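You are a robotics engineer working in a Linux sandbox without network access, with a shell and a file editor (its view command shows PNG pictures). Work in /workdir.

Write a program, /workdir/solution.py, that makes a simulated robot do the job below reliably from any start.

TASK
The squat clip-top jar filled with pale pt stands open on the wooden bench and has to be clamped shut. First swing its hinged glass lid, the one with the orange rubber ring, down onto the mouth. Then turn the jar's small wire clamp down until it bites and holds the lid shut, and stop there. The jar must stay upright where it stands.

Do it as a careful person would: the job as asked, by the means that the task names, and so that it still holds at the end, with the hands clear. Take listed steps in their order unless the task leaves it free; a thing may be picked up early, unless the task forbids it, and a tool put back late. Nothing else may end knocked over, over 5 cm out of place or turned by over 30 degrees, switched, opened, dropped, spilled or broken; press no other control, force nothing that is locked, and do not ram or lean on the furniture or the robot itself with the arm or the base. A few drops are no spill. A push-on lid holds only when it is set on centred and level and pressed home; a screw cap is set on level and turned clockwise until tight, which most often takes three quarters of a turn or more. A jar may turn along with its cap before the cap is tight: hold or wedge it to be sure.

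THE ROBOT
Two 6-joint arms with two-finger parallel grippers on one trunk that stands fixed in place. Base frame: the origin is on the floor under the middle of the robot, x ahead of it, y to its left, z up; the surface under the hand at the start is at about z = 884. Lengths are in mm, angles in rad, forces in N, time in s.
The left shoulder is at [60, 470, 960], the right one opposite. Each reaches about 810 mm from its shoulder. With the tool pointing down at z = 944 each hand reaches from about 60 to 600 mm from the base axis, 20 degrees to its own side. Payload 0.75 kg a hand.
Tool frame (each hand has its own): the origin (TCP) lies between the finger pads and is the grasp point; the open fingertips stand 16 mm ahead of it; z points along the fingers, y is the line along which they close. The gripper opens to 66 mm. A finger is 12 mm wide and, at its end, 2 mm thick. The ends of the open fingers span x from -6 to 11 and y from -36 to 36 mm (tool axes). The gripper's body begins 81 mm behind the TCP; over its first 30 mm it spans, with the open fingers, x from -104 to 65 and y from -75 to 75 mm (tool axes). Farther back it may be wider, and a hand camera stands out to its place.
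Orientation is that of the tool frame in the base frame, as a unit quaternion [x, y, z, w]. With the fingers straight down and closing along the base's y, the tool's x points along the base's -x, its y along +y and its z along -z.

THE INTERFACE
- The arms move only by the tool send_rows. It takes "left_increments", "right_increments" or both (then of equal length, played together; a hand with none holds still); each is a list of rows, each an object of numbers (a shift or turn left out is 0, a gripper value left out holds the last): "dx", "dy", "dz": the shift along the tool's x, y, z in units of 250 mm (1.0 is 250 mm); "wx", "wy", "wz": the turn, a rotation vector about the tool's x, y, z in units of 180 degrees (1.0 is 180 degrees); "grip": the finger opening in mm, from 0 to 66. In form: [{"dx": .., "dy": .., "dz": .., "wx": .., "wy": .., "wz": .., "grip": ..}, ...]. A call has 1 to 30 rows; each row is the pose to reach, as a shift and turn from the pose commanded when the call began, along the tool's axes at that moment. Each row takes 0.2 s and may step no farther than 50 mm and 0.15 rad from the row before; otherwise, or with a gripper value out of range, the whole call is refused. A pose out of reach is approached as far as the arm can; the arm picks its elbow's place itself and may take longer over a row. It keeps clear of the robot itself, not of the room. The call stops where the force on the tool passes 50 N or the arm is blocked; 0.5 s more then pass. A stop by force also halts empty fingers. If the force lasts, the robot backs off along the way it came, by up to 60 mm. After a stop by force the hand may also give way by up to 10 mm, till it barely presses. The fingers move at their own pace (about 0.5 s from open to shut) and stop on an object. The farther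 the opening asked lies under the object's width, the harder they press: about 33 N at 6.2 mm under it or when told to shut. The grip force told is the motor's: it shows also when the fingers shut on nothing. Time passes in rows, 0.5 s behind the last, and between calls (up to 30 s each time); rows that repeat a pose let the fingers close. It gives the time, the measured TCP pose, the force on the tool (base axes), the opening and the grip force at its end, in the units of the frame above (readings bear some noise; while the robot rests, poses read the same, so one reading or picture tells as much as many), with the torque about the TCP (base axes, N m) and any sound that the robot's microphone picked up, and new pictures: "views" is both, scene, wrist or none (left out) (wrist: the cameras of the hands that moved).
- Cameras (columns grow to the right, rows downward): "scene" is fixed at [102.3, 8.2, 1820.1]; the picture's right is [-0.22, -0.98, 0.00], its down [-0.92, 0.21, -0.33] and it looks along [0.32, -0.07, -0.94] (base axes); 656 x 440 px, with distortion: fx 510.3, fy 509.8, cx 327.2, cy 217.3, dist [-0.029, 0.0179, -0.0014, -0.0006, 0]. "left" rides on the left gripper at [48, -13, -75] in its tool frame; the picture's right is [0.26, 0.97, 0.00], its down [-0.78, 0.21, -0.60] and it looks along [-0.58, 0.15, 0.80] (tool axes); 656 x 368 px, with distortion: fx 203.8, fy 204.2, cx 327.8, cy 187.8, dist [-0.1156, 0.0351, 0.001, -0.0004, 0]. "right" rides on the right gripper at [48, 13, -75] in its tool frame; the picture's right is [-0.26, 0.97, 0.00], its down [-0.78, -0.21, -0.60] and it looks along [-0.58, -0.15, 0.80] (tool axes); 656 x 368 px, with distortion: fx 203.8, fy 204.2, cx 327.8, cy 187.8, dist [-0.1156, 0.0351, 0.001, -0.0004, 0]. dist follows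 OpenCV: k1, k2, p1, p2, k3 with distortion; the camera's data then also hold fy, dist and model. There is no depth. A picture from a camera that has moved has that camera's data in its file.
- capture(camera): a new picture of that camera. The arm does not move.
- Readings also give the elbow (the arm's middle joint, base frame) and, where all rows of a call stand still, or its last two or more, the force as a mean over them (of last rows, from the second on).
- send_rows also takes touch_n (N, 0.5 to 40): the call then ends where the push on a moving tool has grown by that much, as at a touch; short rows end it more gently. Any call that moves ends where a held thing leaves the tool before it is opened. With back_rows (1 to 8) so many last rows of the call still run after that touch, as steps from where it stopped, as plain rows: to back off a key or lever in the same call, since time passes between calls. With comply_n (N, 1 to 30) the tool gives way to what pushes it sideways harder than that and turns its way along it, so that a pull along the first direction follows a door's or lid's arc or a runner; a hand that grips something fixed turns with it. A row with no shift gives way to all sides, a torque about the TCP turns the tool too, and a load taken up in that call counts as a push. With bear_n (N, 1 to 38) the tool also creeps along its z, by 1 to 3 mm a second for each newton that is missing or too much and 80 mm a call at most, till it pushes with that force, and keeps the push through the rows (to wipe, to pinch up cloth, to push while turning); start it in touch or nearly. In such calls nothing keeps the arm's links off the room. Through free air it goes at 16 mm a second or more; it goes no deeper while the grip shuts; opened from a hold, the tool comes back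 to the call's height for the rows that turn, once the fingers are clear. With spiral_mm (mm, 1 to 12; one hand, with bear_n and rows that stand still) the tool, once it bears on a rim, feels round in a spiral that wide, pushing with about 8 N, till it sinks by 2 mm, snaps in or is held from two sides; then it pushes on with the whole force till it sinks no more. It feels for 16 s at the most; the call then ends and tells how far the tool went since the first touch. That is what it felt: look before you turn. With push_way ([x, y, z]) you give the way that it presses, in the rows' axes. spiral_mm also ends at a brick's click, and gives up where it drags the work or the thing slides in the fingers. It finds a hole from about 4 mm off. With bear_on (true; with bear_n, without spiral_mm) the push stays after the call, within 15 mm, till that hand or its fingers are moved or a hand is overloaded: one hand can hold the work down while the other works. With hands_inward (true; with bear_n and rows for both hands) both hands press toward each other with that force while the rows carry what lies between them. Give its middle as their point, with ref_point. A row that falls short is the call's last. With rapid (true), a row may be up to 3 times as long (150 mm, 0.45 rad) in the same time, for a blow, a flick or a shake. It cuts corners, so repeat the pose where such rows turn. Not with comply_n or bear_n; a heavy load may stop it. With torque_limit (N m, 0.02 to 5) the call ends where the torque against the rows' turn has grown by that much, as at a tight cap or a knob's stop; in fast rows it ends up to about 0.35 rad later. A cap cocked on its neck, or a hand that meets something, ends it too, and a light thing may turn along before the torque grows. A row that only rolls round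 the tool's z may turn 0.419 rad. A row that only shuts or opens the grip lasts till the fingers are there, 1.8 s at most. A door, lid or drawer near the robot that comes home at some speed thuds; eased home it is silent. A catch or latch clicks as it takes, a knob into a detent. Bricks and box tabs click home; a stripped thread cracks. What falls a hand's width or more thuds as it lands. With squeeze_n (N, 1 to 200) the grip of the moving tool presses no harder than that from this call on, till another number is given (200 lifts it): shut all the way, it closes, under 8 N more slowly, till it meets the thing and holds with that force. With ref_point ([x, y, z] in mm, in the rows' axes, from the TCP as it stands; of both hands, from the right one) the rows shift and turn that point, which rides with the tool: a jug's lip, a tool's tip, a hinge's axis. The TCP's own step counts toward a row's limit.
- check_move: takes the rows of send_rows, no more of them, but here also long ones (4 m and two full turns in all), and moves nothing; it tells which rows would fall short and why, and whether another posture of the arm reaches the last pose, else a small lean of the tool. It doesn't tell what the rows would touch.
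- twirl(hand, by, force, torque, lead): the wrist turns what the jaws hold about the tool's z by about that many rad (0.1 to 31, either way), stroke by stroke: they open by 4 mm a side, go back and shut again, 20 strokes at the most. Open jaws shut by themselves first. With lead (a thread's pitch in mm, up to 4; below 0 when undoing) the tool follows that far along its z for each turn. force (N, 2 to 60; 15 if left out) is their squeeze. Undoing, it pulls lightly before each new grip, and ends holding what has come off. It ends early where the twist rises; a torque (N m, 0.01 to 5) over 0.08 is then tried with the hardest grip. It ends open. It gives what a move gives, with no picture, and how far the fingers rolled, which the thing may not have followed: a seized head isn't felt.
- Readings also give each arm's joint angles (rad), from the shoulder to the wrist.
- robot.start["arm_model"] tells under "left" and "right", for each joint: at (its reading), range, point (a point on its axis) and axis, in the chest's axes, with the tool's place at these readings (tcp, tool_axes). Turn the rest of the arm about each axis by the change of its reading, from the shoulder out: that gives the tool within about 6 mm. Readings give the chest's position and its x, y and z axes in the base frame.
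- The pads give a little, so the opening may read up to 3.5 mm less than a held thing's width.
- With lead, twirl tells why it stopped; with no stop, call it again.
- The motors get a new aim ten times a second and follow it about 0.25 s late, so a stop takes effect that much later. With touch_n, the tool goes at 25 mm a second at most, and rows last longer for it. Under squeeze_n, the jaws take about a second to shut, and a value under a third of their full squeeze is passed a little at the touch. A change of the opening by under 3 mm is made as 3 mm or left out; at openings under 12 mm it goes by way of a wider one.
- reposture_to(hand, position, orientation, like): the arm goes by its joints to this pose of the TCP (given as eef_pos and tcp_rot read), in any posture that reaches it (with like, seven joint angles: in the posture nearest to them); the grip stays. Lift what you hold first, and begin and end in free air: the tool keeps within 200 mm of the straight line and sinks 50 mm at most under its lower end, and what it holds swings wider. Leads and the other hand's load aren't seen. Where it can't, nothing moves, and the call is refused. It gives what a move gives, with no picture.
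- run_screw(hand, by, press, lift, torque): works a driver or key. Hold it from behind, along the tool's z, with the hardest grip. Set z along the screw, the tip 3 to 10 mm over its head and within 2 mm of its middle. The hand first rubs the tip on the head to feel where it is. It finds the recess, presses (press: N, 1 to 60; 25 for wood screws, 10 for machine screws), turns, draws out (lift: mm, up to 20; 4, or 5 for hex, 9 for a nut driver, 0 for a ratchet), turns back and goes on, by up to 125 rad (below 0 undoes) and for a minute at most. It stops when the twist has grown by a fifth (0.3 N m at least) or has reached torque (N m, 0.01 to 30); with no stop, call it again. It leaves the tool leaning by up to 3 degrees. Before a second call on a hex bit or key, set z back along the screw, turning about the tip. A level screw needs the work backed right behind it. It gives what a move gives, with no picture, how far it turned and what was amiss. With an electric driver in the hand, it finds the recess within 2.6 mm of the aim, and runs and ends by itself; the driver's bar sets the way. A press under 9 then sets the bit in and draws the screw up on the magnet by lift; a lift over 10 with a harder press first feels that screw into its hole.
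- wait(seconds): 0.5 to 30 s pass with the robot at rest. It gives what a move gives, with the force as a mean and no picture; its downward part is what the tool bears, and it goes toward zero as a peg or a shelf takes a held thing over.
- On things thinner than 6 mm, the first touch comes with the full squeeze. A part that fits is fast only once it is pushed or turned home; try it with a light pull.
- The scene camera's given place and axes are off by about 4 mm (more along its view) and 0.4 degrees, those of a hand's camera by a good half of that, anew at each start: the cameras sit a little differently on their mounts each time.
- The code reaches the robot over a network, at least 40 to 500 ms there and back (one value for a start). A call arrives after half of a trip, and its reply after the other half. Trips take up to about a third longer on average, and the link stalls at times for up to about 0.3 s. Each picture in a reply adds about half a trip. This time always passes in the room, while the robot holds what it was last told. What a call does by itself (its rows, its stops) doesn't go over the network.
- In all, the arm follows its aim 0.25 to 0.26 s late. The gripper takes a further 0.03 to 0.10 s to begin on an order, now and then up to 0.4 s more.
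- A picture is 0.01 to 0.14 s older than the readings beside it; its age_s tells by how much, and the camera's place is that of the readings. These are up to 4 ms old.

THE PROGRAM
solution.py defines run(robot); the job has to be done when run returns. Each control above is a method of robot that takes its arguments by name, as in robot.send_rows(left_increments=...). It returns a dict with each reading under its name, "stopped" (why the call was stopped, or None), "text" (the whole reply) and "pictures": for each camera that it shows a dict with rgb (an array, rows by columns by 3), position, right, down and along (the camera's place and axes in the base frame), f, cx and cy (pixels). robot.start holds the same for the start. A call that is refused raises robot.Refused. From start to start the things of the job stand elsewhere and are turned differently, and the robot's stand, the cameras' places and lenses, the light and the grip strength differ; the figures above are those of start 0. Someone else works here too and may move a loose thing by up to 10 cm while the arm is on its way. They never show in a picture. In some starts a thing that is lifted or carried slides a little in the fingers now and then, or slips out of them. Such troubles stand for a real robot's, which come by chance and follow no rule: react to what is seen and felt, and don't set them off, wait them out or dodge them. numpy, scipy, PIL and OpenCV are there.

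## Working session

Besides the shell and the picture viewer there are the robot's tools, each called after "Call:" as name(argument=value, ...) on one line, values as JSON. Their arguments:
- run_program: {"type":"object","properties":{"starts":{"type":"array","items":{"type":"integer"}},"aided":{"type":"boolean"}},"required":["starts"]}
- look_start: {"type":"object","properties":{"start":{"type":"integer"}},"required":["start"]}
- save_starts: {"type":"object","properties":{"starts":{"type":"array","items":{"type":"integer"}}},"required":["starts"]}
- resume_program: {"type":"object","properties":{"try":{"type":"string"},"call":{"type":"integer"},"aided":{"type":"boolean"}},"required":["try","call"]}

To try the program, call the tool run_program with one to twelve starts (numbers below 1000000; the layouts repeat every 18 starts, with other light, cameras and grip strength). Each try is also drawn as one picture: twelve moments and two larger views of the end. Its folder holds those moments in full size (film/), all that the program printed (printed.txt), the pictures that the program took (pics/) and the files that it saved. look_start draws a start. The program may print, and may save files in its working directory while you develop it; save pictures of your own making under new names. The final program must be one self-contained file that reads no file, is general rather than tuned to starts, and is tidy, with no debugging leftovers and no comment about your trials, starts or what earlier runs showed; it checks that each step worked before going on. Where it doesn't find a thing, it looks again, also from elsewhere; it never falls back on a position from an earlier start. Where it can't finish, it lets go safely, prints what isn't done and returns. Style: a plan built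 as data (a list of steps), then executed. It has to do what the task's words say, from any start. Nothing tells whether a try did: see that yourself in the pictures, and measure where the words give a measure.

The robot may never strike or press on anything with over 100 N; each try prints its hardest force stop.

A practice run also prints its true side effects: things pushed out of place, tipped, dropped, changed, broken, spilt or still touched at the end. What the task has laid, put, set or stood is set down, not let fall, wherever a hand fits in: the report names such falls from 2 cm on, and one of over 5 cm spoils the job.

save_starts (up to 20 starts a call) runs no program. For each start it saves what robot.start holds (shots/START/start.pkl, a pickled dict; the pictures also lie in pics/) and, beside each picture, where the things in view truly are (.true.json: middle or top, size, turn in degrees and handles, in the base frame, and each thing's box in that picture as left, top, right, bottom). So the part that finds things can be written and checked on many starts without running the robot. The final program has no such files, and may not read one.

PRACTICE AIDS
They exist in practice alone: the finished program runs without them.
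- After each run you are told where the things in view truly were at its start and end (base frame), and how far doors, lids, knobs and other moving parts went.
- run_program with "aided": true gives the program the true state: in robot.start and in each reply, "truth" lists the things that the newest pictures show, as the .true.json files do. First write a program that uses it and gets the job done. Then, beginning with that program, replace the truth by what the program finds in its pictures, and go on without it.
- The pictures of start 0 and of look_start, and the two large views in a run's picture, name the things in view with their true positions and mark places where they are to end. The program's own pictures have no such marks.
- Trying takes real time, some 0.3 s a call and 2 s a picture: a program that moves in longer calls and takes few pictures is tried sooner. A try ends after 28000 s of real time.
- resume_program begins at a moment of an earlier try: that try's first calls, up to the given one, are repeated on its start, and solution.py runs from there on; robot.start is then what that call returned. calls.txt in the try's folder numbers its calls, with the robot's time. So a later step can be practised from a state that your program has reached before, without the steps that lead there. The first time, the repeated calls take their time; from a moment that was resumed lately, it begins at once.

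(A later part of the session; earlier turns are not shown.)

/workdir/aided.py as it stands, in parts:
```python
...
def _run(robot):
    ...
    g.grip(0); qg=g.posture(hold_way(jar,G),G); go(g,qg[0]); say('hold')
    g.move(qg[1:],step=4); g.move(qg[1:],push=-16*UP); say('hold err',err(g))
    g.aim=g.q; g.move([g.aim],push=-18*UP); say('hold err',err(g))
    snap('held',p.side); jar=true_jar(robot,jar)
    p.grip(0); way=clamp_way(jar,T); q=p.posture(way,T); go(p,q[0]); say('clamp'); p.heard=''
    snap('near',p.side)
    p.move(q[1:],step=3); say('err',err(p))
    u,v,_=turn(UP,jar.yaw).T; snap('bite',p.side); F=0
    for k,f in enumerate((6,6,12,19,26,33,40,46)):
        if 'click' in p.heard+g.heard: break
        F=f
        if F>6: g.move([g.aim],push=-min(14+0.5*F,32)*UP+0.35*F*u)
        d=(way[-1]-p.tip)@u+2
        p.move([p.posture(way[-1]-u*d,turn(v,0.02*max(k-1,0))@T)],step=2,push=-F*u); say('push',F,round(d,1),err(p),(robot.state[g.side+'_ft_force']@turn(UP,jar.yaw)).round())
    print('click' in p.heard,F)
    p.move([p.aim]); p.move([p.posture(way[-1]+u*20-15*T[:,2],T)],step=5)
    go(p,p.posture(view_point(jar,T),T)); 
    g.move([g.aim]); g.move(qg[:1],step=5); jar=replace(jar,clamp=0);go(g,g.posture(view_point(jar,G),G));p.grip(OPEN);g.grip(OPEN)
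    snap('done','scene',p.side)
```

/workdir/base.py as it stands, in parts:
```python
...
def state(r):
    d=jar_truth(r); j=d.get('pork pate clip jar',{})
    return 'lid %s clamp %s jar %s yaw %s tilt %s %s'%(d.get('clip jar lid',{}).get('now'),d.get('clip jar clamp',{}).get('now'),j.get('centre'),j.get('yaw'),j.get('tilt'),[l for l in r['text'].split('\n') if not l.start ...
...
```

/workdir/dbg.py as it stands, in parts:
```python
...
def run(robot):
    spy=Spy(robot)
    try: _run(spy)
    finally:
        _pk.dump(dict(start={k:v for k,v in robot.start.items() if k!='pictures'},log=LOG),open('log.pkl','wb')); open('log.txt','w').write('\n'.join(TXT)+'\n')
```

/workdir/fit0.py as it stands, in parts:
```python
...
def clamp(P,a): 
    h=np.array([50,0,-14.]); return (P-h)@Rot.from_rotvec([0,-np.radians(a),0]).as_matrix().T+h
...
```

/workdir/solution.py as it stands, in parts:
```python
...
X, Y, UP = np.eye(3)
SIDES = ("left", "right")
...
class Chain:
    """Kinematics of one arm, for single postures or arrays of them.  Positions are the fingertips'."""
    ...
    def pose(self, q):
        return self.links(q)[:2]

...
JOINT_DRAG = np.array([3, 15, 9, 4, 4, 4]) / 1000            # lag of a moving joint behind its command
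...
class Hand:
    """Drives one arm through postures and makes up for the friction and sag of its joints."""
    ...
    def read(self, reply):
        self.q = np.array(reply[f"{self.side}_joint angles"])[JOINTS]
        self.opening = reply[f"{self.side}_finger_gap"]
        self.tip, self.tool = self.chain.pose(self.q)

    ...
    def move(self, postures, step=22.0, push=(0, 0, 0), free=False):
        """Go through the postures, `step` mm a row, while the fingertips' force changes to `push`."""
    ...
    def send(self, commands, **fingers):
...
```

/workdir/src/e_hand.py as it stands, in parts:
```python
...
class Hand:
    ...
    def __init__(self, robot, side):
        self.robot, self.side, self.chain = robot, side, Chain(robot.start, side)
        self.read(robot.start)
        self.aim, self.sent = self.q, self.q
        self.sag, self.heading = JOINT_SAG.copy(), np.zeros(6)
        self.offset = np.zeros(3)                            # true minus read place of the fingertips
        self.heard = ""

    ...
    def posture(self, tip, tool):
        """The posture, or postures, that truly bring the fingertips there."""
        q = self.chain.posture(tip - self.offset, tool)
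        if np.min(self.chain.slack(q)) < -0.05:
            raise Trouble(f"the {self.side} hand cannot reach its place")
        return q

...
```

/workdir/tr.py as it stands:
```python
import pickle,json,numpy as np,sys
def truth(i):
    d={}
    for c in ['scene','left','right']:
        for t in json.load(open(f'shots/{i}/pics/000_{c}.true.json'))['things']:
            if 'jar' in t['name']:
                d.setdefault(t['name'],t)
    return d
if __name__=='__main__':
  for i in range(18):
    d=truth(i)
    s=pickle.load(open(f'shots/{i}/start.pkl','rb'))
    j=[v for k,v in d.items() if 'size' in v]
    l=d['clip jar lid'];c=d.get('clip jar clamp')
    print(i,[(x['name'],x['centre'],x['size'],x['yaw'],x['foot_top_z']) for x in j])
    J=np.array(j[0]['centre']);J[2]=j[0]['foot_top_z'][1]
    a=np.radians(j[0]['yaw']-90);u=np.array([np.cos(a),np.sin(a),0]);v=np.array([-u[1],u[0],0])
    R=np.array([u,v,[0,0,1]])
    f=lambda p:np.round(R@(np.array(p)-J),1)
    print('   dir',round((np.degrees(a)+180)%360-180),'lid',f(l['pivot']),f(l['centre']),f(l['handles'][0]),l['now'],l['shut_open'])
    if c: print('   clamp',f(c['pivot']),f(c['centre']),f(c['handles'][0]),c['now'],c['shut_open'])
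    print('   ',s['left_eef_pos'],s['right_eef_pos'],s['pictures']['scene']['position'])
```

Call:
run_program(starts=[2,3,4,5,6,7], aided=true)

```text
start 2: the program crashed; ended at 0 s after 0 calls; force stops 0; side effects: none; picture: runs/013_start2/film.png
truly, at the start (base frame, mm): clip jar lid middle [352.0, -64.0, 1010.0], turned to 125.0 degrees (shut 0.0, open 125.0); clip jar clamp middle [501.0, -27.0, 955.0], turned to 80.0 degrees (shut 0.0, open 80.0); pork pate clip jar middle [434.0, -44.0, 929.0], turned 104.0 degrees
truly, at the end (base frame, mm): clip jar lid middle [352.0, -64.0, 1010.0], turned to 125.0 degrees (shut 0.0, open 125.0); clip jar clamp middle [501.0, -27.0, 955.0], turned to 80.0 degrees (shut 0.0, open 80.0); pork pate clip jar middle [434.0, -44.0, 929.0], turned 104.0 degrees
truly, parts that move: clip jar lid turns from 0 (shut) to 125 (open) degrees: 125 at the start, 125 to 125 on the way, 125 at the end; clip jar clamp turns from 0 (shut) to 80 (open) degrees: 80 at the start, 80 to 80 on the way, 80 at the end
Traceback (most recent call last):
  File "solution.py", line 481, in run
    try: _run(spy)
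         ~~~~^^^^^
  File "solution.py", line 432, in _run
    go(other(h),rest_posture(other(h).chain))
    ~~^^^^^^^^^^^^^^^^^^^^^^^^^^^^^^^^^^^^^^^
  File "solution.py", line 426, in go
    l,w=route(h,q,jar,other(h)); s=h.sag.copy(); h.move(w,free=True); say('route',h.side,round(l,1),len(w),'lag',((h.sent-h.q)*1000).round().tolist(),h.heading.round(1).tolist(),h.q.round(2).tolist())
                                                 ~~~~~~^^^^^^^^^^^^^
  File "solution.py", line 231, in move
    rows = int(length(push - self.push) / 3) + 1
                             ^^^^^^^^^
AttributeError: 'Hand' object has no attribute 'push'

start 3: the program crashed; ended at 0 s after 0 calls; force stops 0; side effects: none; picture: runs/013_start3/film.png
truly, at the start (base frame, mm): clip jar lid middle [461.0, -93.0, 1012.0], turned to 125.0 degrees (shut 0.0, open 125.0); clip jar clamp middle [441.0, 59.0, 957.0], turned to 80.0 degrees (shut 0.0, open 80.0); tomato middle [363.0, -454.0, 916.0], turned 111.0 degrees; tomato middle [396.0, -393.0, 916.0], turned 111.0 degrees; tomato middle [338.0, -343.0, 916.0], turned -180.0 degrees; tomato middle [470.0, -463.0, 916.0], turned 157.0 degrees; tomato middle [405.0, -325.0, 917.0], turned -61.0 degrees; tomato middle [465.0, -394.0, 918.0], turned -177.0 degrees; wiping cloth middle [392.0, -594.0, 891.0], its own corners [[483.0, -499.0, 888.0], [305.0, -488.0, 888.0], [288.0, -685.0, 889.0], [486.0, -697.0, 889.0]], 97% lying open; tomato tray middle [409.0, -324.0, 913.0], turned -94.0 degrees; tomato middle [356.0, -275.0, 915.0], turned 0.0 degrees; tomato middle [479.0, -322.0, 916.0], turned 48.0 degrees; tomato middle [426.0, -259.0, 915.0], turned 166.0 degrees; pork pate clip jar middle [450.0,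 -10.0, 930.0], turned -172.0 degrees; tomato middle [356.0, -201.0, 915.0], turned -131.0 degrees; tomato middle [425.0, -190.0, 916.0], turned -102.0 degrees
truly, at the end (base frame, mm): clip jar lid middle [461.0, -93.0, 1012.0], turned to 125.0 degrees (shut 0.0, open 125.0); clip jar clamp middle [441.0, 59.0, 957.0], turned to 80.0 degrees (shut 0.0, open 80.0); tomato middle [363.0, -454.0, 916.0], turned 111.0 degrees; tomato middle [396.0, -393.0, 916.0], turned 111.0 degrees; tomato middle [338.0, -343.0, 916.0], turned -180.0 degrees; tomato middle [470.0, -463.0, 916.0], turned 157.0 degrees; tomato middle [405.0, -325.0, 917.0], turned -61.0 degrees; tomato middle [465.0, -394.0, 918.0], turned -177.0 degrees; wiping cloth middle [392.0, -594.0, 891.0], its own corners [[483.0, -499.0, 888.0], [305.0, -488.0, 888.0], [288.0, -685.0, 889.0], [486.0, -697.0, 889.0]], 97% lying open; tomato tray middle [409.0, -324.0, 913.0], turned -94.0 degrees; tomato middle [356.0, -275.0, 915.0], turned 0.0 degrees; tomato middle [479.0, -322.0, 916.0], turned 48.0 degrees; tomato middle [426.0, -259.0, 915.0], turned 166.0 degrees; pork pate clip jar middle [450.0, -10.0, 930.0], turned -172.0 degrees; tomato middle [356.0, -201.0, 915.0], turned -131.0 degrees; tomato middle [425.0, -190.0, 916.0], turned -102.0 degrees
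truly, parts that move: clip jar lid turns from 0 (shut) to 125 (open) degrees: 125 at the start, 125 to 125 on the way, 125 at the end; clip jar clamp turns from 0 (shut) to 80 (open) degrees: 80 at the start, 80 to 80 on the way, 80 at the end
Traceback (most recent call last):
  File "solution.py", line 481, in run
    try: _run(spy)
         ~~~~^^^^^
  File "solution.py", line 432, in _run
    go(other(h),rest_posture(other(h).chain))
    ~~^^^^^^^^^^^^^^^^^^^^^^^^^^^^^^^^^^^^^^^
  File "solution.py", line 426, in go
    l,w=route(h,q,jar,other(h)); s=h.sag.copy(); h.move(w,free=True); say('route',h.side,round(l,1),len(w),'lag',((h.sent-h.q)*1000).round().tolist(),h.heading.round(1).tolist(),h.q.round(2).tolist())
                                                 ~~~~~~^^^^^^^^^^^^^
  File "solution.py", line 231, in move
    rows = int(length(push - self.push) / 3) + 1
                             ^^^^^^^^^
AttributeError: 'Hand' object has no attribute 'push'

start 4: the program crashed; ended at 0 s after 0 calls; force stops 0; side effects: none; picture: runs/013_start4/film.png
truly, at the start (base frame, mm): clip jar lid middle [379.0, -62.0, 1011.0], turned to 125.0 degrees (shut 0.0, open 125.0); clip jar clamp middle [491.0, 43.0, 956.0], turned to 80.0 degrees (shut 0.0, open 80.0); pork pate clip jar middle [440.0, -5.0, 930.0], turned 133.0 degrees; tomato middle [410.0, -344.0, 914.0], turned -123.0 degrees; tomato middle [476.0, -323.0, 916.0], turned -93.0 degrees; tomato middle [421.0, -418.0, 915.0], turned 8.0 degrees; tomato middle [487.0, -391.0, 915.0], turned 175.0 degrees; tomato middle [540.0, -347.0, 916.0], turned 16.0 degrees; crown cap middle [581.0, 275.0, 894.0], turned -175.0 degrees
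truly, at the end (base frame, mm): clip jar lid middle [379.0, -62.0, 1011.0], turned to 125.0 degrees (shut 0.0, open 125.0); clip jar clamp middle [491.0, 43.0, 956.0], turned to 80.0 degrees (shut 0.0, open 80.0); pork pate clip jar middle [440.0, -5.0, 930.0], turned 133.0 degrees; tomato middle [410.0, -344.0, 914.0], turned -123.0 degrees; tomato middle [476.0, -323.0, 916.0], turned -93.0 degrees; tomato middle [421.0, -418.0, 915.0], turned 8.0 degrees; tomato middle [487.0, -391.0, 915.0], turned 175.0 degrees; tomato middle [540.0, -347.0, 916.0], turned 16.0 degrees; crown cap middle [581.0, 275.0, 894.0], turned -175.0 degrees
truly, parts that move: clip jar lid turns from 0 (shut) to 125 (open) degrees: 125 at the start, 125 to 125 on the way, 125 at the end; clip jar clamp turns from 0 (shut) to 80 (open) degrees: 80 at the start, 80 to 80 on the way, 80 at the end
Traceback (most recent call last):
  File "solution.py", line 481, in run
    try: _run(spy)
         ~~~~^^^^^
  File "solution.py", line 432, in _run
    go(other(h),rest_posture(other(h).chain))
    ~~^^^^^^^^^^^^^^^^^^^^^^^^^^^^^^^^^^^^^^^
  File "solution.py", line 426, in go
    l,w=route(h,q,jar,other(h)); s=h.sag.copy(); h.move(w,free=True); say('route',h.side,round(l,1),len(w),'lag',((h.sent-h.q)*1000).round().tolist(),h.heading.round(1).tolist(),h.q.round(2).tolist())
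                                                 ~~~~~~^^^^^^^^^^^^^
  File "solution.py", line 231, in move
    rows = int(length(push - self.push) / 3) + 1
                             ^^^^^^^^^
AttributeError: 'Hand' object has no attribute 'push'

start 5: the program crashed; ended at 0 s after 0 calls; force stops 0; side effects: none; picture: runs/013_start5/film.png
truly, at the start (base frame, mm): clip jar lid middle [481.0, -251.0, 998.0], turned to 125.0 degrees (shut 0.0, open 125.0); clip jar clamp middle [347.0, -175.0, 943.0], turned to 80.0 degrees (shut 0.0, open 80.0); tomato middle [338.0, -393.0, 901.0], turned -131.0 degrees; tomato middle [406.0, -382.0, 903.0], turned -101.0 degrees; pork pate clip jar middle [408.0, -210.0, 916.0], turned -120.0 degrees; tomato middle [339.0, -468.0, 902.0], turned 0.0 degrees; tomato middle [408.0, -451.0, 902.0], turned 167.0 degrees; tomato middle [467.0, -415.0, 903.0], turned 8.0 degrees; tomato middle [322.0, -536.0, 903.0], turned -179.0 degrees; tomato middle [388.0, -517.0, 903.0], turned -61.0 degrees; tomato tray middle [392.0, -516.0, 899.0], turned -93.0 degrees; tomato middle [380.0, -585.0, 902.0], turned 112.0 degrees; juice bottle middle [643.0, 482.0, 986.0], turned -167.0 degrees; kernel bowl middle [588.0, -296.0, 897.0], turned 177.0 degrees; tomato middle [348.0, -647.0, 902.0], turned 112.0 degrees
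truly, at the end (base frame, mm): clip jar lid middle [481.0, -251.0, 998.0], turned to 125.0 degrees (shut 0.0, open 125.0); clip jar clamp middle [347.0, -175.0, 943.0], turned to 80.0 degrees (shut 0.0, open 80.0); tomato middle [338.0, -393.0, 901.0], turned -131.0 degrees; tomato middle [406.0, -382.0, 903.0], turned -101.0 degrees; pork pate clip jar middle [408.0, -210.0, 916.0], turned -120.0 degrees; tomato middle [339.0, -468.0, 902.0], turned 0.0 degrees; tomato middle [408.0, -451.0, 902.0], turned 167.0 degrees; tomato middle [467.0, -415.0, 903.0], turned 8.0 degrees; tomato middle [322.0, -536.0, 903.0], turned -179.0 degrees; tomato middle [388.0, -517.0, 903.0], turned -61.0 degrees; tomato tray middle [392.0, -516.0, 899.0], turned -93.0 degrees; tomato middle [380.0, -585.0, 902.0], turned 112.0 degrees; juice bottle middle [643.0, 482.0, 986.0], turned -167.0 degrees; kernel bowl middle [588.0, -296.0, 897.0], turned 177.0 degrees; tomato middle [348.0, -647.0, 902.0], turned 112.0 degrees
truly, parts that move: clip jar lid turns from 0 (shut) to 125 (open) degrees: 125 at the start, 125 to 125 on the way, 125 at the end; clip jar clamp turns from 0 (shut) to 80 (open) degrees: 80 at the start, 80 to 80 on the way, 80 at the end
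Traceback (most recent call last):
  File "solution.py", line 481, in run
    try: _run(spy)
         ~~~~^^^^^
  File "solution.py", line 432, in _run
    go(other(h),rest_posture(other(h).chain))
    ~~^^^^^^^^^^^^^^^^^^^^^^^^^^^^^^^^^^^^^^^
  File "solution.py", line 426, in go
    l,w=route(h,q,jar,other(h)); s=h.sag.copy(); h.move(w,free=True); say('route',h.side,round(l,1),len(w),'lag',((h.sent-h.q)*1000).round().tolist(),h.heading.round(1).tolist(),h.q.round(2).tolist())
                                                 ~~~~~~^^^^^^^^^^^^^
  File "solution.py", line 231, in move
    rows = int(length(push - self.push) / 3) + 1
                             ^^^^^^^^^
AttributeError: 'Hand' object has no attribute 'push'

start 6: the program crashed; ended at 0 s after 0 calls; force stops 0; side effects: none; picture: runs/013_start6/film.png
truly, at the start (base frame, mm): clip jar lid middle [560.0, -91.0, 1007.0], turned to 125.0 degrees (shut 0.0, open 125.0); clip jar clamp middle [445.0, 11.0, 952.0], turned to 80.0 degrees (shut 0.0, open 80.0); pork pate clip jar middle [497.0, -35.0, 926.0], turned -131.0 degrees; tomato middle [339.0, -505.0, 910.0], turned -131.0 degrees; tomato middle [407.0, -494.0, 912.0], turned -102.0 degrees; crown cap middle [603.0, 81.0, 890.0], turned 176.0 degrees; crown cap middle [605.0, 118.0, 890.0], turned 176.0 degrees; crown cap dish middle [623.0, 98.0, 892.0], turned 176.0 degrees; kernel bowl middle [590.0, -411.0, 906.0], turned 176.0 degrees; tomato middle [467.0, -528.0, 912.0], turned 7.0 degrees
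truly, at the end (base frame, mm): clip jar lid middle [560.0, -91.0, 1007.0], turned to 125.0 degrees (shut 0.0, open 125.0); clip jar clamp middle [445.0, 11.0, 952.0], turned to 80.0 degrees (shut 0.0, open 80.0); pork pate clip jar middle [497.0, -35.0, 926.0], turned -131.0 degrees; tomato middle [339.0, -505.0, 910.0], turned -131.0 degrees; tomato middle [407.0, -494.0, 912.0], turned -102.0 degrees; crown cap middle [603.0, 81.0, 890.0], turned 176.0 degrees; crown cap middle [605.0, 118.0, 890.0], turned 176.0 degrees; crown cap dish middle [623.0, 98.0, 892.0], turned 176.0 degrees; kernel bowl middle [590.0, -411.0, 906.0], turned 176.0 degrees; tomato middle [467.0, -528.0, 912.0], turned 7.0 degrees
truly, parts that move: clip jar lid turns from 0 (shut) to 125 (open) degrees: 125 at the start, 125 to 125 on the way, 125 at the end; clip jar clamp turns from 0 (shut) to 80 (open) degrees: 80 at the start, 80 to 80 on the way, 80 at the end
Traceback (most recent call last):
  File "solution.py", line 481, in run
    try: _run(spy)
         ~~~~^^^^^
  File "solution.py", line 432, in _run
    go(other(h),rest_posture(other(h).chain))
    ~~^^^^^^^^^^^^^^^^^^^^^^^^^^^^^^^^^^^^^^^
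  File "solution.py", line 426, in go
    l,w=route(h,q,jar,other(h)); s=h.sag.copy(); h.move(w,free=True); say('route',h.side,round(l,1),len(w),'lag',((h.sent-h.q)*1000).round().tolist(),h.heading.round(1).tolist(),h.q.round(2).tolist())
                                                 ~~~~~~^^^^^^^^^^^^^
  File "solution.py", line 231, in move
    rows = int(length(push - self.push) / 3) + 1
                             ^^^^^^^^^
AttributeError: 'Hand' object has no attribute 'push'

start 7: the program crashed; ended at 0 s after 0 calls; force stops 0; side effects: none; picture: runs/013_start7/film.png
truly, at the start (base frame, mm): clip jar lid middle [383.0, 66.0, 1009.0], turned to 125.0 degrees (shut 0.0, open 125.0); clip jar clamp middle [508.0, -23.0, 954.0], turned to 80.0 degrees (shut 0.0, open 80.0); pork pate clip jar middle [451.0, 17.0, 927.0], turned 54.0 degrees; crown cap middle [610.0, 152.0, 892.0], turned -178.0 degrees; crown cap middle [611.0, 115.0, 892.0], turned -178.0 degrees
truly, at the end (base frame, mm): clip jar lid middle [383.0, 66.0, 1009.0], turned to 125.0 degrees (shut 0.0, open 125.0); clip jar clamp middle [508.0, -23.0, 954.0], turned to 80.0 degrees (shut 0.0, open 80.0); pork pate clip jar middle [451.0, 17.0, 927.0], turned 54.0 degrees; crown cap middle [610.0, 152.0, 892.0], turned -178.0 degrees; crown cap middle [611.0, 115.0, 892.0], turned -178.0 degrees
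truly, parts that move: clip jar lid turns from 0 (shut) to 125 (open) degrees: 125 at the start, 125 to 125 on the way, 125 at the end; clip jar clamp turns from 0 (shut) to 80 (open) degrees: 80 at the start, 80 to 80 on the way, 80 at the end
Traceback (most recent call last):
  File "solution.py", line 481, in run
    try: _run(spy)
         ~~~~^^^^^
  File "solution.py", line 432, in _run
    go(other(h),rest_posture(other(h).chain))
    ~~^^^^^^^^^^^^^^^^^^^^^^^^^^^^^^^^^^^^^^^
  File "solution.py", line 426, in go
    l,w=route(h,q,jar,other(h)); s=h.sag.copy(); h.move(w,free=True); say('route',h.side,round(l,1),len(w),'lag',((h.sent-h.q)*1000).round().tolist(),h.heading.round(1).tolist(),h.q.round(2).tolist())
                                                 ~~~~~~^^^^^^^^^^^^^
  File "solution.py", line 231, in move
    rows = int(length(push - self.push) / 3) + 1
                             ^^^^^^^^^
AttributeError: 'Hand' object has no attribute 'push'
```

```bash
cd /workdir && sed -i 's/        self.sag, self.heading = JOINT_SAG.copy(), np.zeros(6)/        self.sag, self.heading, self.push = JOINT_SAG.copy(), np.zeros(6), np.zeros(3)/' src/e_hand.py && cat > mock.py <<'EOF'
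import pickle,sys,numpy as np,importlib,os,time
from scipy.spatial.transform import Rotation
from tr import truth
import solution as S
class Mock:
    class Refused(Exception): pass
    def __init__(s,i):
        s.start=pickle.load(open(f'/workdir/shots/{i}/start.pkl','rb')); s.start['truth']=list(truth(i).values()); s.r=dict(s.start); s.c={k:S.Chain(s.start,k) for k in S.SIDES}; s.n=0;s.t=0
    def send_rows(s,**kw):
        s.r=dict(s.r); s.n+=1
        for k,rows in kw.items():
            if not k.endswith('increments'): continue
            side=k.split('_')[0]; c=s.c[side]; q=np.array(s.r[side+'_joint angles'])[S.JOINTS]; tip,T=c.pose(q); assert len(rows)<=30
            lp,lr=np.zeros(3),Rotation.identity(); s.t+=0.2*len(rows)+.7
            for r in rows:
                p=250*np.array([r['dx'],r['dy'],r['dz']]); R=Rotation.from_rotvec(np.pi*np.array([r['wx'],r['wy'],r['wz']]))
                assert np.linalg.norm(p-lp)<50 and (lr.inv()*R).magnitude()<.15; lp,lr=p,R
                if 'grip' in r: s.r[side+'_finger_gap']=r['grip']
                T2=T@R.as_matrix(); q2=c.posture(tip-16*T[:,2]+T@p+16*T2[:,2],T2)
                if not (np.all(q2>c.limits[:,0]) and np.all(q2<c.limits[:,1])): print('LIMIT',side,q2.round(2))
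            s.r[side+'_joint angles']=list(np.insert(q2,2,0))
        s.r['stopped']=None; s.r['text']=''; return s.r
    def capture(s,camera): return s.r
    def wait(s,seconds): return s.r
for i in sys.argv[1:]:
    m=Mock(int(i)); os.chdir('/tmp'); t=time.time(); S.run(m); os.chdir('/workdir'); print(i,m.n,round(m.t),round(time.time()-t,1))
EOF
cat src/[abdef]_*.py aided.py dbg.py > solution.py; python3 mock.py 2 3 4 5 6 7 2>&1 | awk '/LIMIT/{n++; l=$0; next} {print $0, n, l; n=0; l=""}'
```

```text
False 46  
2 43 131 4.0 0 
False 46 0 
3 41 108 3.8 0 
False 46 0 
4 42 129 3.9 0 
Traceback (most recent call last): 0 
  File "/workdir/mock.py", line 26, in <module> 0 
    m=Mock(int(i)); os.chdir('/tmp'); t=time.time(); S.run(m); os.chdir('/workdir'); print(i,m.n,round(m.t),round(time.time()-t,1)) 0 
  File "/workdir/solution.py", line 481, in run 0 
    try: _run(spy) 0 
  File "/workdir/solution.py", line 454, in _run 0 
    p.move([p.posture(way[-1]-u*d,turn(v,0.02*max(k-1,0))@T)],step=2,push=-F*u); say('push',F,round(d,1),err(p),(robot.state[g.side+'_ft_force']@turn(UP,jar.yaw)).round()) 0 
  File "/workdir/solution.py", line 215, in posture 0 
    raise Trouble(f"the {self.side} hand cannot reach its place") 0 
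solution.Trouble: the left hand cannot reach its place 0 
```

```bash
cd /workdir && python3 - <<'EOF'
s=open('aided.py').read()
s=s.replace("""        F=f
        if F>6: g.move([g.aim],push=-min(14+0.5*F,32)*UP+0.35*F*u)
        d=(way[-1]-p.tip)@u+2
""","""        d=(way[-1]-p.tip)@u+2
        if d>28: break
        F=f
        if F>6: g.move([g.aim],push=-min(14+0.5*F,32)*UP+0.35*F*u)
""").replace("(6,6,12,19,26,33,40,46)","(6,6,6,12,19,26,33,40,46)").replace("max(k-1,0)","max(k-2,0)")
open('aided.py','w').write(s)
EOF
cat src/[abdef]_*.py aided.py dbg.py > solution.py; python3 mock.py 5 6 7 2>&1 | awk '/LIMIT/{n++; l=$0; next} {print $0, n, l; n=0; l=""}'
```

```text
False 12  
5 30 76 3.0 0 
False 12 0 
6 31 80 3.4 0 
False 6 0 
7 28 77 3.1 0 
```

Call:
run_program(starts=[2,3,4,5,6,7], aided=true)

```text
start 2: the program ran to its end; ended at 109 s after 46 calls; force stops 0; side effects: none; picture: runs/014_start2/film.png
truly, at the start (base frame, mm): clip jar lid middle [352.0, -64.0, 1010.0], turned to 125.0 degrees (shut 0.0, open 125.0); clip jar clamp middle [501.0, -27.0, 955.0], turned to 80.0 degrees (shut 0.0, open 80.0); pork pate clip jar middle [434.0, -44.0, 929.0], turned 104.0 degrees
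truly, at the end (base frame, mm): clip jar lid middle [426.0, -46.0, 980.0], turned to -0.0 degrees (shut 0.0, open 125.0); clip jar clamp middle [474.0, -30.0, 938.0], turned to -0.0 degrees (shut 0.0, open 80.0); pork pate clip jar middle [426.0, -46.0, 929.0], turned 109.0 degrees; crown cap middle [653.0, -30.0, 893.0], turned 174.0 degrees; crown cap middle [649.0, -67.0, 893.0], turned 174.0 degrees; crown cap dish middle [669.0, -50.0, 895.0], turned 174.0 degrees; crown cap middle [689.0, -34.0, 893.0], turned 174.0 degrees; crown cap middle [686.0, -71.0, 893.0], turned 174.0 degrees; juice bottle middle [711.0, 217.0, 999.0], turned -170.0 degrees; stoned cherry dish middle [716.0, -186.0, 904.0], turned 174.0 degrees; cherry stoner plunger middle [800.0, -194.0, 1142.0], slid to -0.0 (shut 0.0, open 58.0); crown capper ram middle [826.0, 54.0, 1215.0], slid to -0.0 (shut 0.0, open 42.0)
truly, parts that move: clip jar lid turns from 0 (shut) to 125 (open) degrees: 125 at the start, -0 to 125 on the way, -0 at the end; clip jar clamp turns from 0 (shut) to 80 (open) degrees: 80 at the start, -0 to 80 on the way, -0 at the end; crown capper ram slides from 0 (shut) to 42 (open) mm: -0 at the start, -0 to -0 on the way, -0 at the end; cherry stoner plunger slides from 0 (shut) to 58 (open) mm: -0 at the start, -0 to -0 on the way, -0 at the end
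True 26

start 3: the program ran to its end; ended at 97 s after 45 calls; force stops 0; side effects: none; picture: runs/014_start3/film.png
truly, at the start (base frame, mm): clip jar lid middle [461.0, -93.0, 1012.0], turned to 125.0 degrees (shut 0.0, open 125.0); clip jar clamp middle [441.0, 59.0, 957.0], turned to 80.0 degrees (shut 0.0, open 80.0); tomato middle [363.0, -454.0, 916.0], turned 111.0 degrees; tomato middle [396.0, -393.0, 916.0], turned 111.0 degrees; tomato middle [338.0, -343.0, 916.0], turned -180.0 degrees; tomato middle [470.0, -463.0, 916.0], turned 157.0 degrees; tomato middle [405.0, -325.0, 917.0], turned -61.0 degrees; tomato middle [465.0, -394.0, 918.0], turned -177.0 degrees; wiping cloth middle [392.0, -594.0, 891.0], its own corners [[483.0, -499.0, 888.0], [305.0, -488.0, 888.0], [288.0, -685.0, 889.0], [486.0, -697.0, 889.0]], 97% lying open; tomato tray middle [409.0, -324.0, 913.0], turned -94.0 degrees; tomato middle [356.0, -275.0, 915.0], turned 0.0 degrees; tomato middle [479.0, -322.0, 916.0], turned 48.0 degrees; tomato middle [426.0, -259.0, 915.0], turned 166.0 degrees; pork pate clip jar middle [450.0, -10.0, 930.0], turned -172.0 degrees; tomato middle [356.0, -201.0, 915.0], turned -131.0 degrees; tomato middle [425.0, -190.0, 916.0], turned -102.0 degrees
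truly, at the end (base frame, mm): clip jar lid middle [452.0, -10.0, 981.0], turned to -0.0 degrees (shut 0.0, open 125.0); clip jar clamp middle [445.0, 41.0, 939.0], turned to -0.0 degrees (shut 0.0, open 80.0); pork pate clip jar middle [452.0, -10.0, 930.0], turned -173.0 degrees; tomato middle [425.0, -190.0, 916.0], turned -102.0 degrees; tomato middle [356.0, -201.0, 915.0], turned -131.0 degrees; tomato middle [485.0, -224.0, 916.0], turned 7.0 degrees; kernel bowl middle [608.0, -106.0, 911.0], turned 176.0 degrees; tomato middle [426.0, -259.0, 915.0], turned 166.0 degrees; tomato middle [356.0, -275.0, 915.0], turned 0.0 degrees; tomato middle [405.0, -325.0, 917.0], turned -61.0 degrees; tomato middle [479.0, -322.0, 916.0], turned 48.0 degrees; tomato tray middle [409.0, -324.0, 913.0], turned -94.0 degrees; tomato middle [338.0, -343.0, 916.0], turned -180.0 degrees; stoned cherry dish middle [691.0, 269.0, 906.0], turned 176.0 degrees; tomato middle [396.0, -393.0, 916.0], turned 111.0 degrees; tomato middle [465.0, -394.0, 918.0], turned -177.0 degrees
truly, parts that move: clip jar lid turns from 0 (shut) to 125 (open) degrees: 125 at the start, -0 to 125 on the way, -0 at the end; clip jar clamp turns from 0 (shut) to 80 (open) degrees: 80 at the start, -0 to 80 on the way, -0 at the end; tomato mill crank turns from 0 (shut) to 360 (open) degrees: -0 at the start, -0 to -0 on the way, -0 at the end
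True 26

start 4: the program ran to its end; ended at 89 s after 45 calls; force stops 0; side effects: none; picture: runs/014_start4/film.png
truly, at the start (base frame, mm): clip jar lid middle [379.0, -62.0, 1011.0], turned to 125.0 degrees (shut 0.0, open 125.0); clip jar clamp middle [491.0, 43.0, 956.0], turned to 80.0 degrees (shut 0.0, open 80.0); pork pate clip jar middle [440.0, -5.0, 930.0], turned 133.0 degrees; tomato middle [410.0, -344.0, 914.0], turned -123.0 degrees; tomato middle [476.0, -323.0, 916.0], turned -93.0 degrees; tomato middle [421.0, -418.0, 915.0], turned 8.0 degrees; tomato middle [487.0, -391.0, 915.0], turned 175.0 degrees; tomato middle [540.0, -347.0, 916.0], turned 16.0 degrees; crown cap middle [581.0, 275.0, 894.0], turned -175.0 degrees
truly, at the end (base frame, mm): clip jar lid middle [442.0, -1.0, 981.0], turned to -0.0 degrees (shut 0.0, open 125.0); clip jar clamp middle [480.0, 34.0, 939.0], turned to -0.0 degrees (shut 0.0, open 80.0); pork pate clip jar middle [442.0, -1.0, 930.0], turned 133.0 degrees; stoned cherry dish middle [670.0, 171.0, 905.0], turned -175.0 degrees; crown cap middle [581.0, 275.0, 894.0], turned -175.0 degrees; crown cap middle [618.0, 279.0, 894.0], turned -175.0 degrees; crown cap dish middle [598.0, 295.0, 896.0], turned -175.0 degrees; crown cap middle [578.0, 312.0, 894.0], turned -175.0 degrees; kernel bowl middle [644.0, -212.0, 910.0], turned -175.0 degrees; tomato middle [476.0, -323.0, 916.0], turned -93.0 degrees; crown cap middle [615.0, 316.0, 894.0], turned -175.0 degrees; cherry stoner plunger middle [754.0, 179.0, 1143.0], slid to -0.0 (shut 0.0, open 58.0); tomato middle [410.0, -344.0, 914.0], turned -123.0 degrees; tomato middle [540.0, -347.0, 916.0], turned 16.0 degrees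; tomato middle [487.0, -391.0, 915.0], turned 175.0 degrees; tomato middle [421.0, -418.0, 915.0], turned 8.0 degrees
truly, parts that move: clip jar lid turns from 0 (shut) to 125 (open) degrees: 125 at the start, -0 to 125 on the way, -0 at the end; clip jar clamp turns from 0 (shut) to 80 (open) degrees: 80 at the start, -0 to 80 on the way, -0 at the end; cherry stoner plunger slides from 0 (shut) to 58 (open) mm: -0 at the start, -0 to -0 on the way, -0 at the end; walnut cracker lever turns from 0 (shut) to 77 (open) degrees: -0 at the start, -0 to -0 on the way, -0 at the end
True 26

start 5: the program ran to its end; ended at 102 s after 46 calls; force stops 0; side effects: none; picture: runs/014_start5/film.png
truly, at the start (base frame, mm): clip jar lid middle [481.0, -251.0, 998.0], turned to 125.0 degrees (shut 0.0, open 125.0); clip jar clamp middle [347.0, -175.0, 943.0], turned to 80.0 degrees (shut 0.0, open 80.0); tomato middle [338.0, -393.0, 901.0], turned -131.0 degrees; tomato middle [406.0, -382.0, 903.0], turned -101.0 degrees; pork pate clip jar middle [408.0, -210.0, 916.0], turned -120.0 degrees; tomato middle [339.0, -468.0, 902.0], turned 0.0 degrees; tomato middle [408.0, -451.0, 902.0], turned 167.0 degrees; tomato middle [467.0, -415.0, 903.0], turned 8.0 degrees; tomato middle [322.0, -536.0, 903.0], turned -179.0 degrees; tomato middle [388.0, -517.0, 903.0], turned -61.0 degrees; tomato tray middle [392.0, -516.0, 899.0], turned -93.0 degrees; tomato middle [380.0, -585.0, 902.0], turned 112.0 degrees; juice bottle middle [643.0, 482.0, 986.0], turned -167.0 degrees; kernel bowl middle [588.0, -296.0, 897.0], turned 177.0 degrees; tomato middle [348.0, -647.0, 902.0], turned 112.0 degrees
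truly, at the end (base frame, mm): clip jar lid middle [406.0, -207.0, 967.0], turned to -0.0 degrees (shut 0.0, open 125.0); clip jar clamp middle [361.0, -183.0, 925.0], turned to -0.0 degrees (shut 0.0, open 80.0); pork pate clip jar middle [406.0, -207.0, 916.0], turned -119.0 degrees; tomato middle [406.0, -382.0, 903.0], turned -101.0 degrees; tomato middle [338.0, -393.0, 901.0], turned -131.0 degrees; tomato middle [467.0, -415.0, 903.0], turned 8.0 degrees; tomato middle [408.0, -451.0, 902.0], turned 167.0 degrees; tomato middle [339.0, -468.0, 902.0], turned 0.0 degrees; kernel bowl middle [588.0, -296.0, 897.0], turned 177.0 degrees; tomato middle [388.0, -517.0, 903.0], turned -61.0 degrees; tomato tray middle [392.0, -516.0, 899.0], turned -93.0 degrees; tomato middle [322.0, -536.0, 903.0], turned -179.0 degrees; tomato middle [380.0, -585.0, 902.0], turned 112.0 degrees; stoned cherry dish middle [668.0, 80.0, 892.0], turned 177.0 degrees; crown cap middle [595.0, 196.0, 881.0], turned 177.0 degrees; tomato mill crank middle [746.0, -443.0, 958.0], turned to -0.0 degrees (shut 0.0, open 360.0)
truly, parts that move: clip jar lid turns from 0 (shut) to 125 (open) degrees: 125 at the start, -0 to 125 on the way, -0 at the end; clip jar clamp turns from 0 (shut) to 80 (open) degrees: 80 at the start, -0 to 80 on the way, -0 at the end; tomato mill crank turns from 0 (shut) to 360 (open) degrees: -0 at the start, -0 to -0 on the way, -0 at the end; walnut cracker lever turns from 0 (shut) to 77 (open) degrees: -0 at the start, -0 to -0 on the way, -0 at the end
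True 33

start 6: the program ran to its end; ended at 92 s after 49 calls; force stops 0; side effects: none; picture: runs/014_start6/film.png
truly, at the start (base frame, mm): clip jar lid middle [560.0, -91.0, 1007.0], turned to 125.0 degrees (shut 0.0, open 125.0); clip jar clamp middle [445.0, 11.0, 952.0], turned to 80.0 degrees (shut 0.0, open 80.0); pork pate clip jar middle [497.0, -35.0, 926.0], turned -131.0 degrees; tomato middle [339.0, -505.0, 910.0], turned -131.0 degrees; tomato middle [407.0, -494.0, 912.0], turned -102.0 degrees; crown cap middle [603.0, 81.0, 890.0], turned 176.0 degrees; crown cap middle [605.0, 118.0, 890.0], turned 176.0 degrees; crown cap dish middle [623.0, 98.0, 892.0], turned 176.0 degrees; kernel bowl middle [590.0, -411.0, 906.0], turned 176.0 degrees; tomato middle [467.0, -528.0, 912.0], turned 7.0 degrees
truly, at the end (base frame, mm): clip jar lid middle [493.0, -27.0, 977.0], turned to -0.0 degrees (shut 0.0, open 125.0); clip jar clamp middle [453.0, 9.0, 935.0], turned to 6.9 degrees (shut 0.0, open 80.0); pork pate clip jar middle [493.0, -27.0, 926.0], turned -132.0 degrees; crown cap middle [603.0, 81.0, 890.0], turned 176.0 degrees; crown cap middle [605.0, 118.0, 890.0], turned 176.0 degrees; crown cap dish middle [623.0, 98.0, 892.0], turned 176.0 degrees; stoned cherry dish middle [674.0, -36.0, 901.0], turned 176.0 degrees; crown cap middle [640.0, 78.0, 890.0], turned 176.0 degrees; crown cap middle [642.0, 115.0, 890.0], turned 176.0 degrees; cherry stoner plunger middle [759.0, -41.0, 1139.0], slid to -0.0 (shut 0.0, open 58.0); kernel bowl middle [590.0, -411.0, 906.0], turned 176.0 degrees; juice bottle middle [655.0, 366.0, 996.0], turned -168.0 degrees; crown capper ram middle [775.0, 208.0, 1212.0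], slid to -0.0 (shut 0.0, open 42.0); tomato middle [407.0, -494.0, 912.0], turned -102.0 degrees; walnut cracker lever middle [846.0, -287.0, 1116.0], turned to -0.0 degrees (shut 0.0, open 77.0)
truly, parts that move: clip jar lid turns from 0 (shut) to 125 (open) degrees: 125 at the start, -0 to 125 on the way, -0 at the end; clip jar clamp turns from 0 (shut) to 80 (open) degrees: 80 at the start, 4.7 to 80 on the way, 6.9 at the end; cherry stoner plunger slides from 0 (shut) to 58 (open) mm: -0 at the start, -0 to -0 on the way, -0 at the end; walnut cracker lever turns from 0 (shut) to 77 (open) degrees: -0 at the start, -0 to -0 on the way, -0 at the end; crown capper ram slides from 0 (shut) to 42 (open) mm: -0 at the start, -0 to -0 on the way, -0 at the end
False 40

start 7: the program ran to its end; ended at 98 s after 47 calls; force stops 0; side effects: none; picture: runs/014_start7/film.png
truly, at the start (base frame, mm): clip jar lid middle [383.0, 66.0, 1009.0], turned to 125.0 degrees (shut 0.0, open 125.0); clip jar clamp middle [508.0, -23.0, 954.0], turned to 80.0 degrees (shut 0.0, open 80.0); pork pate clip jar middle [451.0, 17.0, 927.0], turned 54.0 degrees; crown cap middle [610.0, 152.0, 892.0], turned -178.0 degrees; crown cap middle [611.0, 115.0, 892.0], turned -178.0 degrees
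truly, at the end (base frame, mm): clip jar lid middle [453.0, 14.0, 978.0], turned to -0.0 degrees (shut 0.0, open 125.0); clip jar clamp middle [495.0, -16.0, 936.0], turned to -0.0 degrees (shut 0.0, open 80.0); pork pate clip jar middle [453.0, 14.0, 927.0], turned 55.0 degrees; crown cap middle [611.0, 115.0, 892.0], turned -178.0 degrees; crown cap middle [610.0, 152.0, 892.0], turned -178.0 degrees; crown cap dish middle [629.0, 134.0, 894.0], turned -178.0 degrees; crown cap middle [648.0, 117.0, 892.0], turned -178.0 degrees; crown cap middle [647.0, 154.0, 892.0], turned -178.0 degrees; stoned cherry dish middle [694.0, 7.0, 903.0], turned -178.0 degrees; cherry stoner plunger middle [779.0, 10.0, 1140.0], slid to -0.0 (shut 0.0, open 58.0); kernel bowl middle [649.0, -375.0, 908.0], turned -178.0 degrees; juice bottle middle [633.0, 405.0, 997.0], turned -162.0 degrees; tomato middle [476.0, -477.0, 913.0], turned -96.0 degrees; tomato middle [409.0, -495.0, 912.0], turned -125.0 degrees; walnut cracker lever middle [891.0, -225.0, 1118.0], turned to -0.0 degrees (shut 0.0, open 77.0); tomato middle [539.0, -505.0, 913.0], turned 13.0 degrees
truly, parts that move: clip jar lid turns from 0 (shut) to 125 (open) degrees: 125 at the start, -0 to 125 on the way, -0 at the end; clip jar clamp turns from 0 (shut) to 80 (open) degrees: 80 at the start, -0 to 80 on the way, -0 at the end; cherry stoner plunger slides from 0 (shut) to 58 (open) mm: -0 at the start, -0 to -0 on the way, -0 at the end; crown capper ram slides from 0 (shut) to 42 (open) mm: -0 at the start, -0 to -0 on the way, -0 at the end; walnut cracker lever turns from 0 (shut) to 77 (open) degrees: -0 at the start, -0 to -0 on the way, -0 at the end
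True 33
```

```bash
cd /workdir && cat > plog.py <<'EOF'
import sys,re
for d in sys.argv[1:]:
    L=open(f'runs/{d}/log.txt').read().split('\n'); print('==',d)
    for i,l in enumerate(L):
        if l.startswith(('hold err','err','push')):
            m=re.search(r'\] (\[.*?\]) lid \S+ (clamp.*) tilt',L[i-1]); print(re.sub(r'\s+',' ',l),'|',m.group(1),m.group(2).replace('.0',''))
EOF
python3 plog.py 014_start{2,3,4,6,7}; grep -h route runs/014_start6/log.txt | cut -c1-120
```

```text
== 014_start2
hold err [-1.8 1.7 0.7] | [-0.5, -1.4, 18.5] clamp 79.9 jar [434, -43, 929] yaw 104
hold err [ 0.2 -0. -0.3] | [7.2, 4.4, 25.7] clamp 79.9 jar [434, -43, 929] yaw 104
err [ -2.9 -0.4 -10.1] | [23.6, -17.8, -0.9] clamp 16.3 jar [434, -43, 929] yaw 104
push 6 4.9 [ -3.7 -0.3 -11.1] [ 6. 2. 24.] | [27.6, -19.2, -1.5] clamp 5.9 jar [434, -43, 929] yaw 105
push 6 10.5 [ 0.4 1.5 -11.4] [ 5. 2. 22.] | [27.3, -16.3, -0.5] clamp 5.9 jar [432, -43, 929] yaw 106
push 6 12.1 [ 1.9 2.3 -12. ] [ 5. 2. 24.] | [28.7, -16.5, -1.4] clamp 5.8 jar [432, -42, 929] yaw 106
push 12 12.2 [ 1.2 2.8 -11.3] [ 0. 1. 22.] | [-8.3, 15.2, -3.8] clamp 5.6 jar [431, -42, 929] yaw 106
push 19 12.9 [ -4.1 2.2 -12. ] [-1. 1. 24.] | [-10.5, 20.7, -4.5] clamp 5.7 jar [426, -46, 929] yaw 108
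push 26 19.0 [ -1.3 2.8 -11.9] [-9. -4. 27.] | [35.3, -11.3, -2.5] clamp -0 jar [426, -46, 929] yaw 108
== 014_start3
hold err [1.1 1.1 2.4] | [0.9, -0.7, 21.0] clamp 79.9 jar [451, -9, 930] yaw -173
hold err [0.2 0.2 0.1] | [4.0, 1.3, 23.5] clamp 79.9 jar [451, -9, 930] yaw -173
err [-1.8 -1.1 -0.1] | [-11.2, 11.5, -0.6] clamp 6.9 jar [451, -9, 930] yaw -173
push 6 3.8 [-1.7 0.2 1. ] [ 1. -2. 22.] | [-10.1, 12.0, 2.0] clamp 5.7 jar [451, -9, 930] yaw -173
push 6 7.5 [ 1. -0.9 0.6] [-0. -2. 23.] | [-16.2, 20.5, -0.7] clamp 5.1 jar [451, -9, 930] yaw -173
push 6 8.4 [ 2.3 -2.3 -0.3] [ 6. -11. 30.] | [-15.1, 21.2, 1.6] clamp 4.8 jar [451, -10, 930] yaw -173
push 12 8.1 [ 1. -2.9 -0.1] [-2. -2. 25.] | [11.5, -1.4, 2.5] clamp 4.5 jar [451, -10, 930] yaw -173
push 19 9.0 [ 0.5 -3.1 -0.6] [-1. -7. 32.] | [11.4, 0.6, 0.2] clamp 0.8 jar [451, -10, 930] yaw -173
push 26 10.6 [ 0.6 -3.2 -0.1] [-6. -2. 32.] | [10.1, 5.2, 0.8] clamp -0 jar [452, -10, 930] yaw -173
== 014_start4
hold err [2.1 5.5 7. ] | [-0.5, 0.2, 20.5] clamp 79.9 jar [442, -2, 930] yaw 133
hold err [0. 0. 0.] | [-4.4, -7.7, 20.3] clamp 79.9 jar [442, -2, 930] yaw 133
err [-2.8 -0.5 -2. ] | [21.0, -12.8, 2.0] clamp 6.9 jar [442, -2, 930] yaw 133
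push 6 4.9 [-0.2 0.2 -9.8] [-9. -3. 21.] | [18.0, -7.4, -1.9] clamp 6 jar [442, -2, 930] yaw 133
push 6 7.1 [ 1.3 0.4 -10.2] [-9. -4. 20.] | [26.2, -10.4, -0.7] clamp 5.9 jar [442, -2, 930] yaw 133
push 6 7.9 [ 2.3 -0.1 -9.2] [-10. -3. 19.] | [28.8, -11.2, 0.0] clamp 5.6 jar [442, -2, 930] yaw 133
push 12 7.7 [ 1.2 1.6 -9.9] [-7. -3. 25.] | [-18.2, 20.4, -7.4] clamp 5 jar [442, -2, 930] yaw 133
push 19 8.5 [-0.1 1.2 -9.8] [-16. -3. 25.] | [-8.8, 16.5, -6.2] clamp 1.8 jar [442, -2, 930] yaw 133
push 26 10.7 [ 0.6 1.4 -10. ] [-3. -2. 36.] | [17.0, 4.0, 0.6] clamp -0 jar [442, -2, 930] yaw 133
== 014_start6
hold err [ 3.2 -3.8 10.5] | [10.9, 6.9, 25.4] clamp 79.9 jar [498, -32, 926] yaw -132
hold err [-0. -0.4 0.4] | [6.1, 1.9, 23.5] clamp 79.9 jar [498, -32, 926] yaw -132
err [-0.1 2.3 -0.3] | [-13.6, 14.5, -0.5] clamp 17.7 jar [498, -32, 926] yaw -132
push 6 2.1 [-1.6 2. 1.4] [-4. -5. 24.] | [-14.1, 15.7, -2.4] clamp 6.9 jar [498, -32, 926] yaw -132
push 6 5.7 [ 0.1 1.2 -0.4] [-3. -4. 23.] | [-15.5, 17.7, -1.1] clamp 6.2 jar [499, -32, 926] yaw -132
push 6 7.6 [ 0.9 1.3 -1.3] [-3. -5. 22.] | [-19.6, 21.0, -1.8] clamp 6 jar [500, -33, 926] yaw -132
push 12 8.7 [-0.6 2. -0.2] [-4. 2. 19.] | [5.8, -7.9, 2.7] clamp 5.5 jar [502, -34, 926] yaw -132
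push 19 11.4 [-1.1 3.4 1.5] [-6. 7. 22.] | [1.1, -3.9, 4.9] clamp 5.2 jar [504, -36, 926] yaw -132
push 26 14.6 [-2.2 4.3 4.9] [-12. -8. 30.] | [-10.7, 9.2, 7.9] clamp 5.1 jar [506, -38, 926] yaw -133
push 33 18.8 [-3.7 3.9 7.1] [-17. -15. 36.] | [-19.9, 18.7, 6.0] clamp 5 jar [510, -42, 926] yaw -133
push 40 24.5 [-3.7 3.5 7.6] [-16. 4. 31.] | [-32.8, 33.1, 2.2] clamp 4.7 jar [514, -46, 926] yaw -134
== 014_start7
hold err [ 2.1 -5.1 6.7] | [-0.6, 2.5, 20.9] clamp 79.9 jar [453, 15, 927] yaw 55
hold err [-0.3 -0.1 -0.2] | [-13.3, 17.5, 14.2] clamp 79.9 jar [453, 15, 927] yaw 55
err [ 0.6 0.1 -10. ] | [24.2, 13.4, -1.9] clamp 14.8 jar [453, 15, 927] yaw 55
push 6 1.4 [-2.9 0.8 -9.1] [-19. 6. 15.] | [12.4, 5.0, -5.3] clamp 6.4 jar [453, 15, 927] yaw 55
push 6 6.2 [ 0.9 1. -8.2] [-19. 5. 15.] | [29.0, 13.0, -0.3] clamp 6.1 jar [453, 15, 927] yaw 55
push 6 7.2 [ 2.3 0.6 -8.2] [-19. 6. 15.] | [28.8, 13.4, -0.4] clamp 6 jar [453, 15, 927] yaw 55
push 12 6.9 [ 0.7 1. -4.2] [-5. 2. 24.] | [-2.5, -8.6, 0.1] clamp 5.3 jar [453, 15, 927] yaw 55
push 19 8.1 [1.6 2.3 1. ] [-14. 5. 26.] | [-12.1, -19.4, -1.5] clamp 4.9 jar [453, 15, 927] yaw 55
push 26 8.5 [1. 2.5 3. ] [ 4. 1. 38.] | [-1.3, -14.2, 1.4] clamp 4.4 jar [453, 15, 927] yaw 55
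push 33 9.5 [ 0.4 1.1 -0.2] [ 0. 2. 40.] | [-1.9, -20.8, 0.4] clamp -0 jar [453, 15, 927] yaw 55
route left -58.4 1 lag [16.0, -9.0, 8.0, -16.0, -1.0, 12.0] [-1.0, -1.0, 1.0, -0.0, -1.0, -1.0] [0.52, -0.5, 1.71, 0.02,
route right -2.0 1 lag [2.0, -21.0, 7.0, 11.0, -11.0, -15.0] [-1.0, -1.0, 1.0, 1.0, -1.0, -1.0] [0.37, 0.1, 2.21, 2.13, 
route right 0.0 2 lag [5.0, 5.0, -9.0, 5.0, -11.0, -9.0] [1.0, 1.0, -1.0, 1.0, -1.0, 1.0] [0.36, 0.55, 1.54, 1.92, 0.73,
route right -3.5 1 lag [2.0, -32.0, -8.0, -9.0, -1.0, 7.0] [-1.0, -1.0, -1.0, -1.0, 1.0, 1.0] [0.6, 0.28, 1.42, 0.63, 0.
route left -41.4 1 lag [5.0, 20.0, -22.0, -9.0, -4.0, 9.0] [1.0, 1.0, -1.0, 1.0, -1.0, 1.0] [0.86, 0.32, 1.28, 0.02, 0.8
route right -11.8 1 lag [2.0, 9.0, -17.0, -3.0, 8.0, 8.0] [1.0, 1.0, -1.0, -1.0, 1.0, 1.0] [0.63, 0.47, 1.17, 0.59, 0.92
route left -1.8 1 lag [7.0, 16.0, 1.0, -14.0, -1.0, 14.0] [1.0, 1.0, 1.0, -1.0, -1.0, 1.0] [0.88, 0.36, 1.44, -0.01, 0.6
route left 0.0 2 lag [-1.0, 17.0, -20.0, -5.0, 10.0, 0.0] [-1.0, 1.0, -1.0, 1.0, 1.0, -1.0] [0.85, 0.32, 1.28, 0.01, 0.8
route right -11.8 1 lag [1.0, -25.0, -2.0, -6.0, -2.0, 9.0] [-1.0, -1.0, 1.0, 1.0, -1.0, -1.0] [0.6, 0.28, 1.42, 0.63, 0
```

```bash
cd /workdir && grep -n capture runs/014_start4/calls.txt | head -6; grep -c "tilt 0" runs/014_start6/log.txt; grep -v "tilt 0" runs/014_start6/log.txt | grep tilt | cut -c1-160; cat > exp.py <<'EOF'
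def _run(robot):
    H=[Hand(robot,s) for s in SIDES]
    for h in H:
        q0=h.q.copy(); print(h.side,q0.round(2))
        for name,n,sg in (('slow',8,[1,-1,1,1,1,1]),('fast',2,[1,-1,1,1,1,1]),('slow+',8,[1,1,1,1,1,1])):
          for s in (-1,1,-1,1):
            c=q0+s*np.array(sg)*(JOINT_DRAG+0.012)
            h.send(list(np.linspace(h.sent,c,n+1)[1:])+[c]); a=h.q.copy()
            if s==1: h.read(robot.wait(seconds=2))
            print(name,((h.sent-a)*1000).round().astype(int),((h.q-a)*1000).round().astype(int),robot.state[h.side+'_ft_force'])
EOF
cat src/[abdef]_*.py exp.py dbg.py > solution.py
```

```text
3:3 9.4 s capture
4:4 9.6 s capture
13:13 41.5 s capture
14:14 41.6 s capture
15:15 41.7 s capture
21:21 50.5 s capture
39
```

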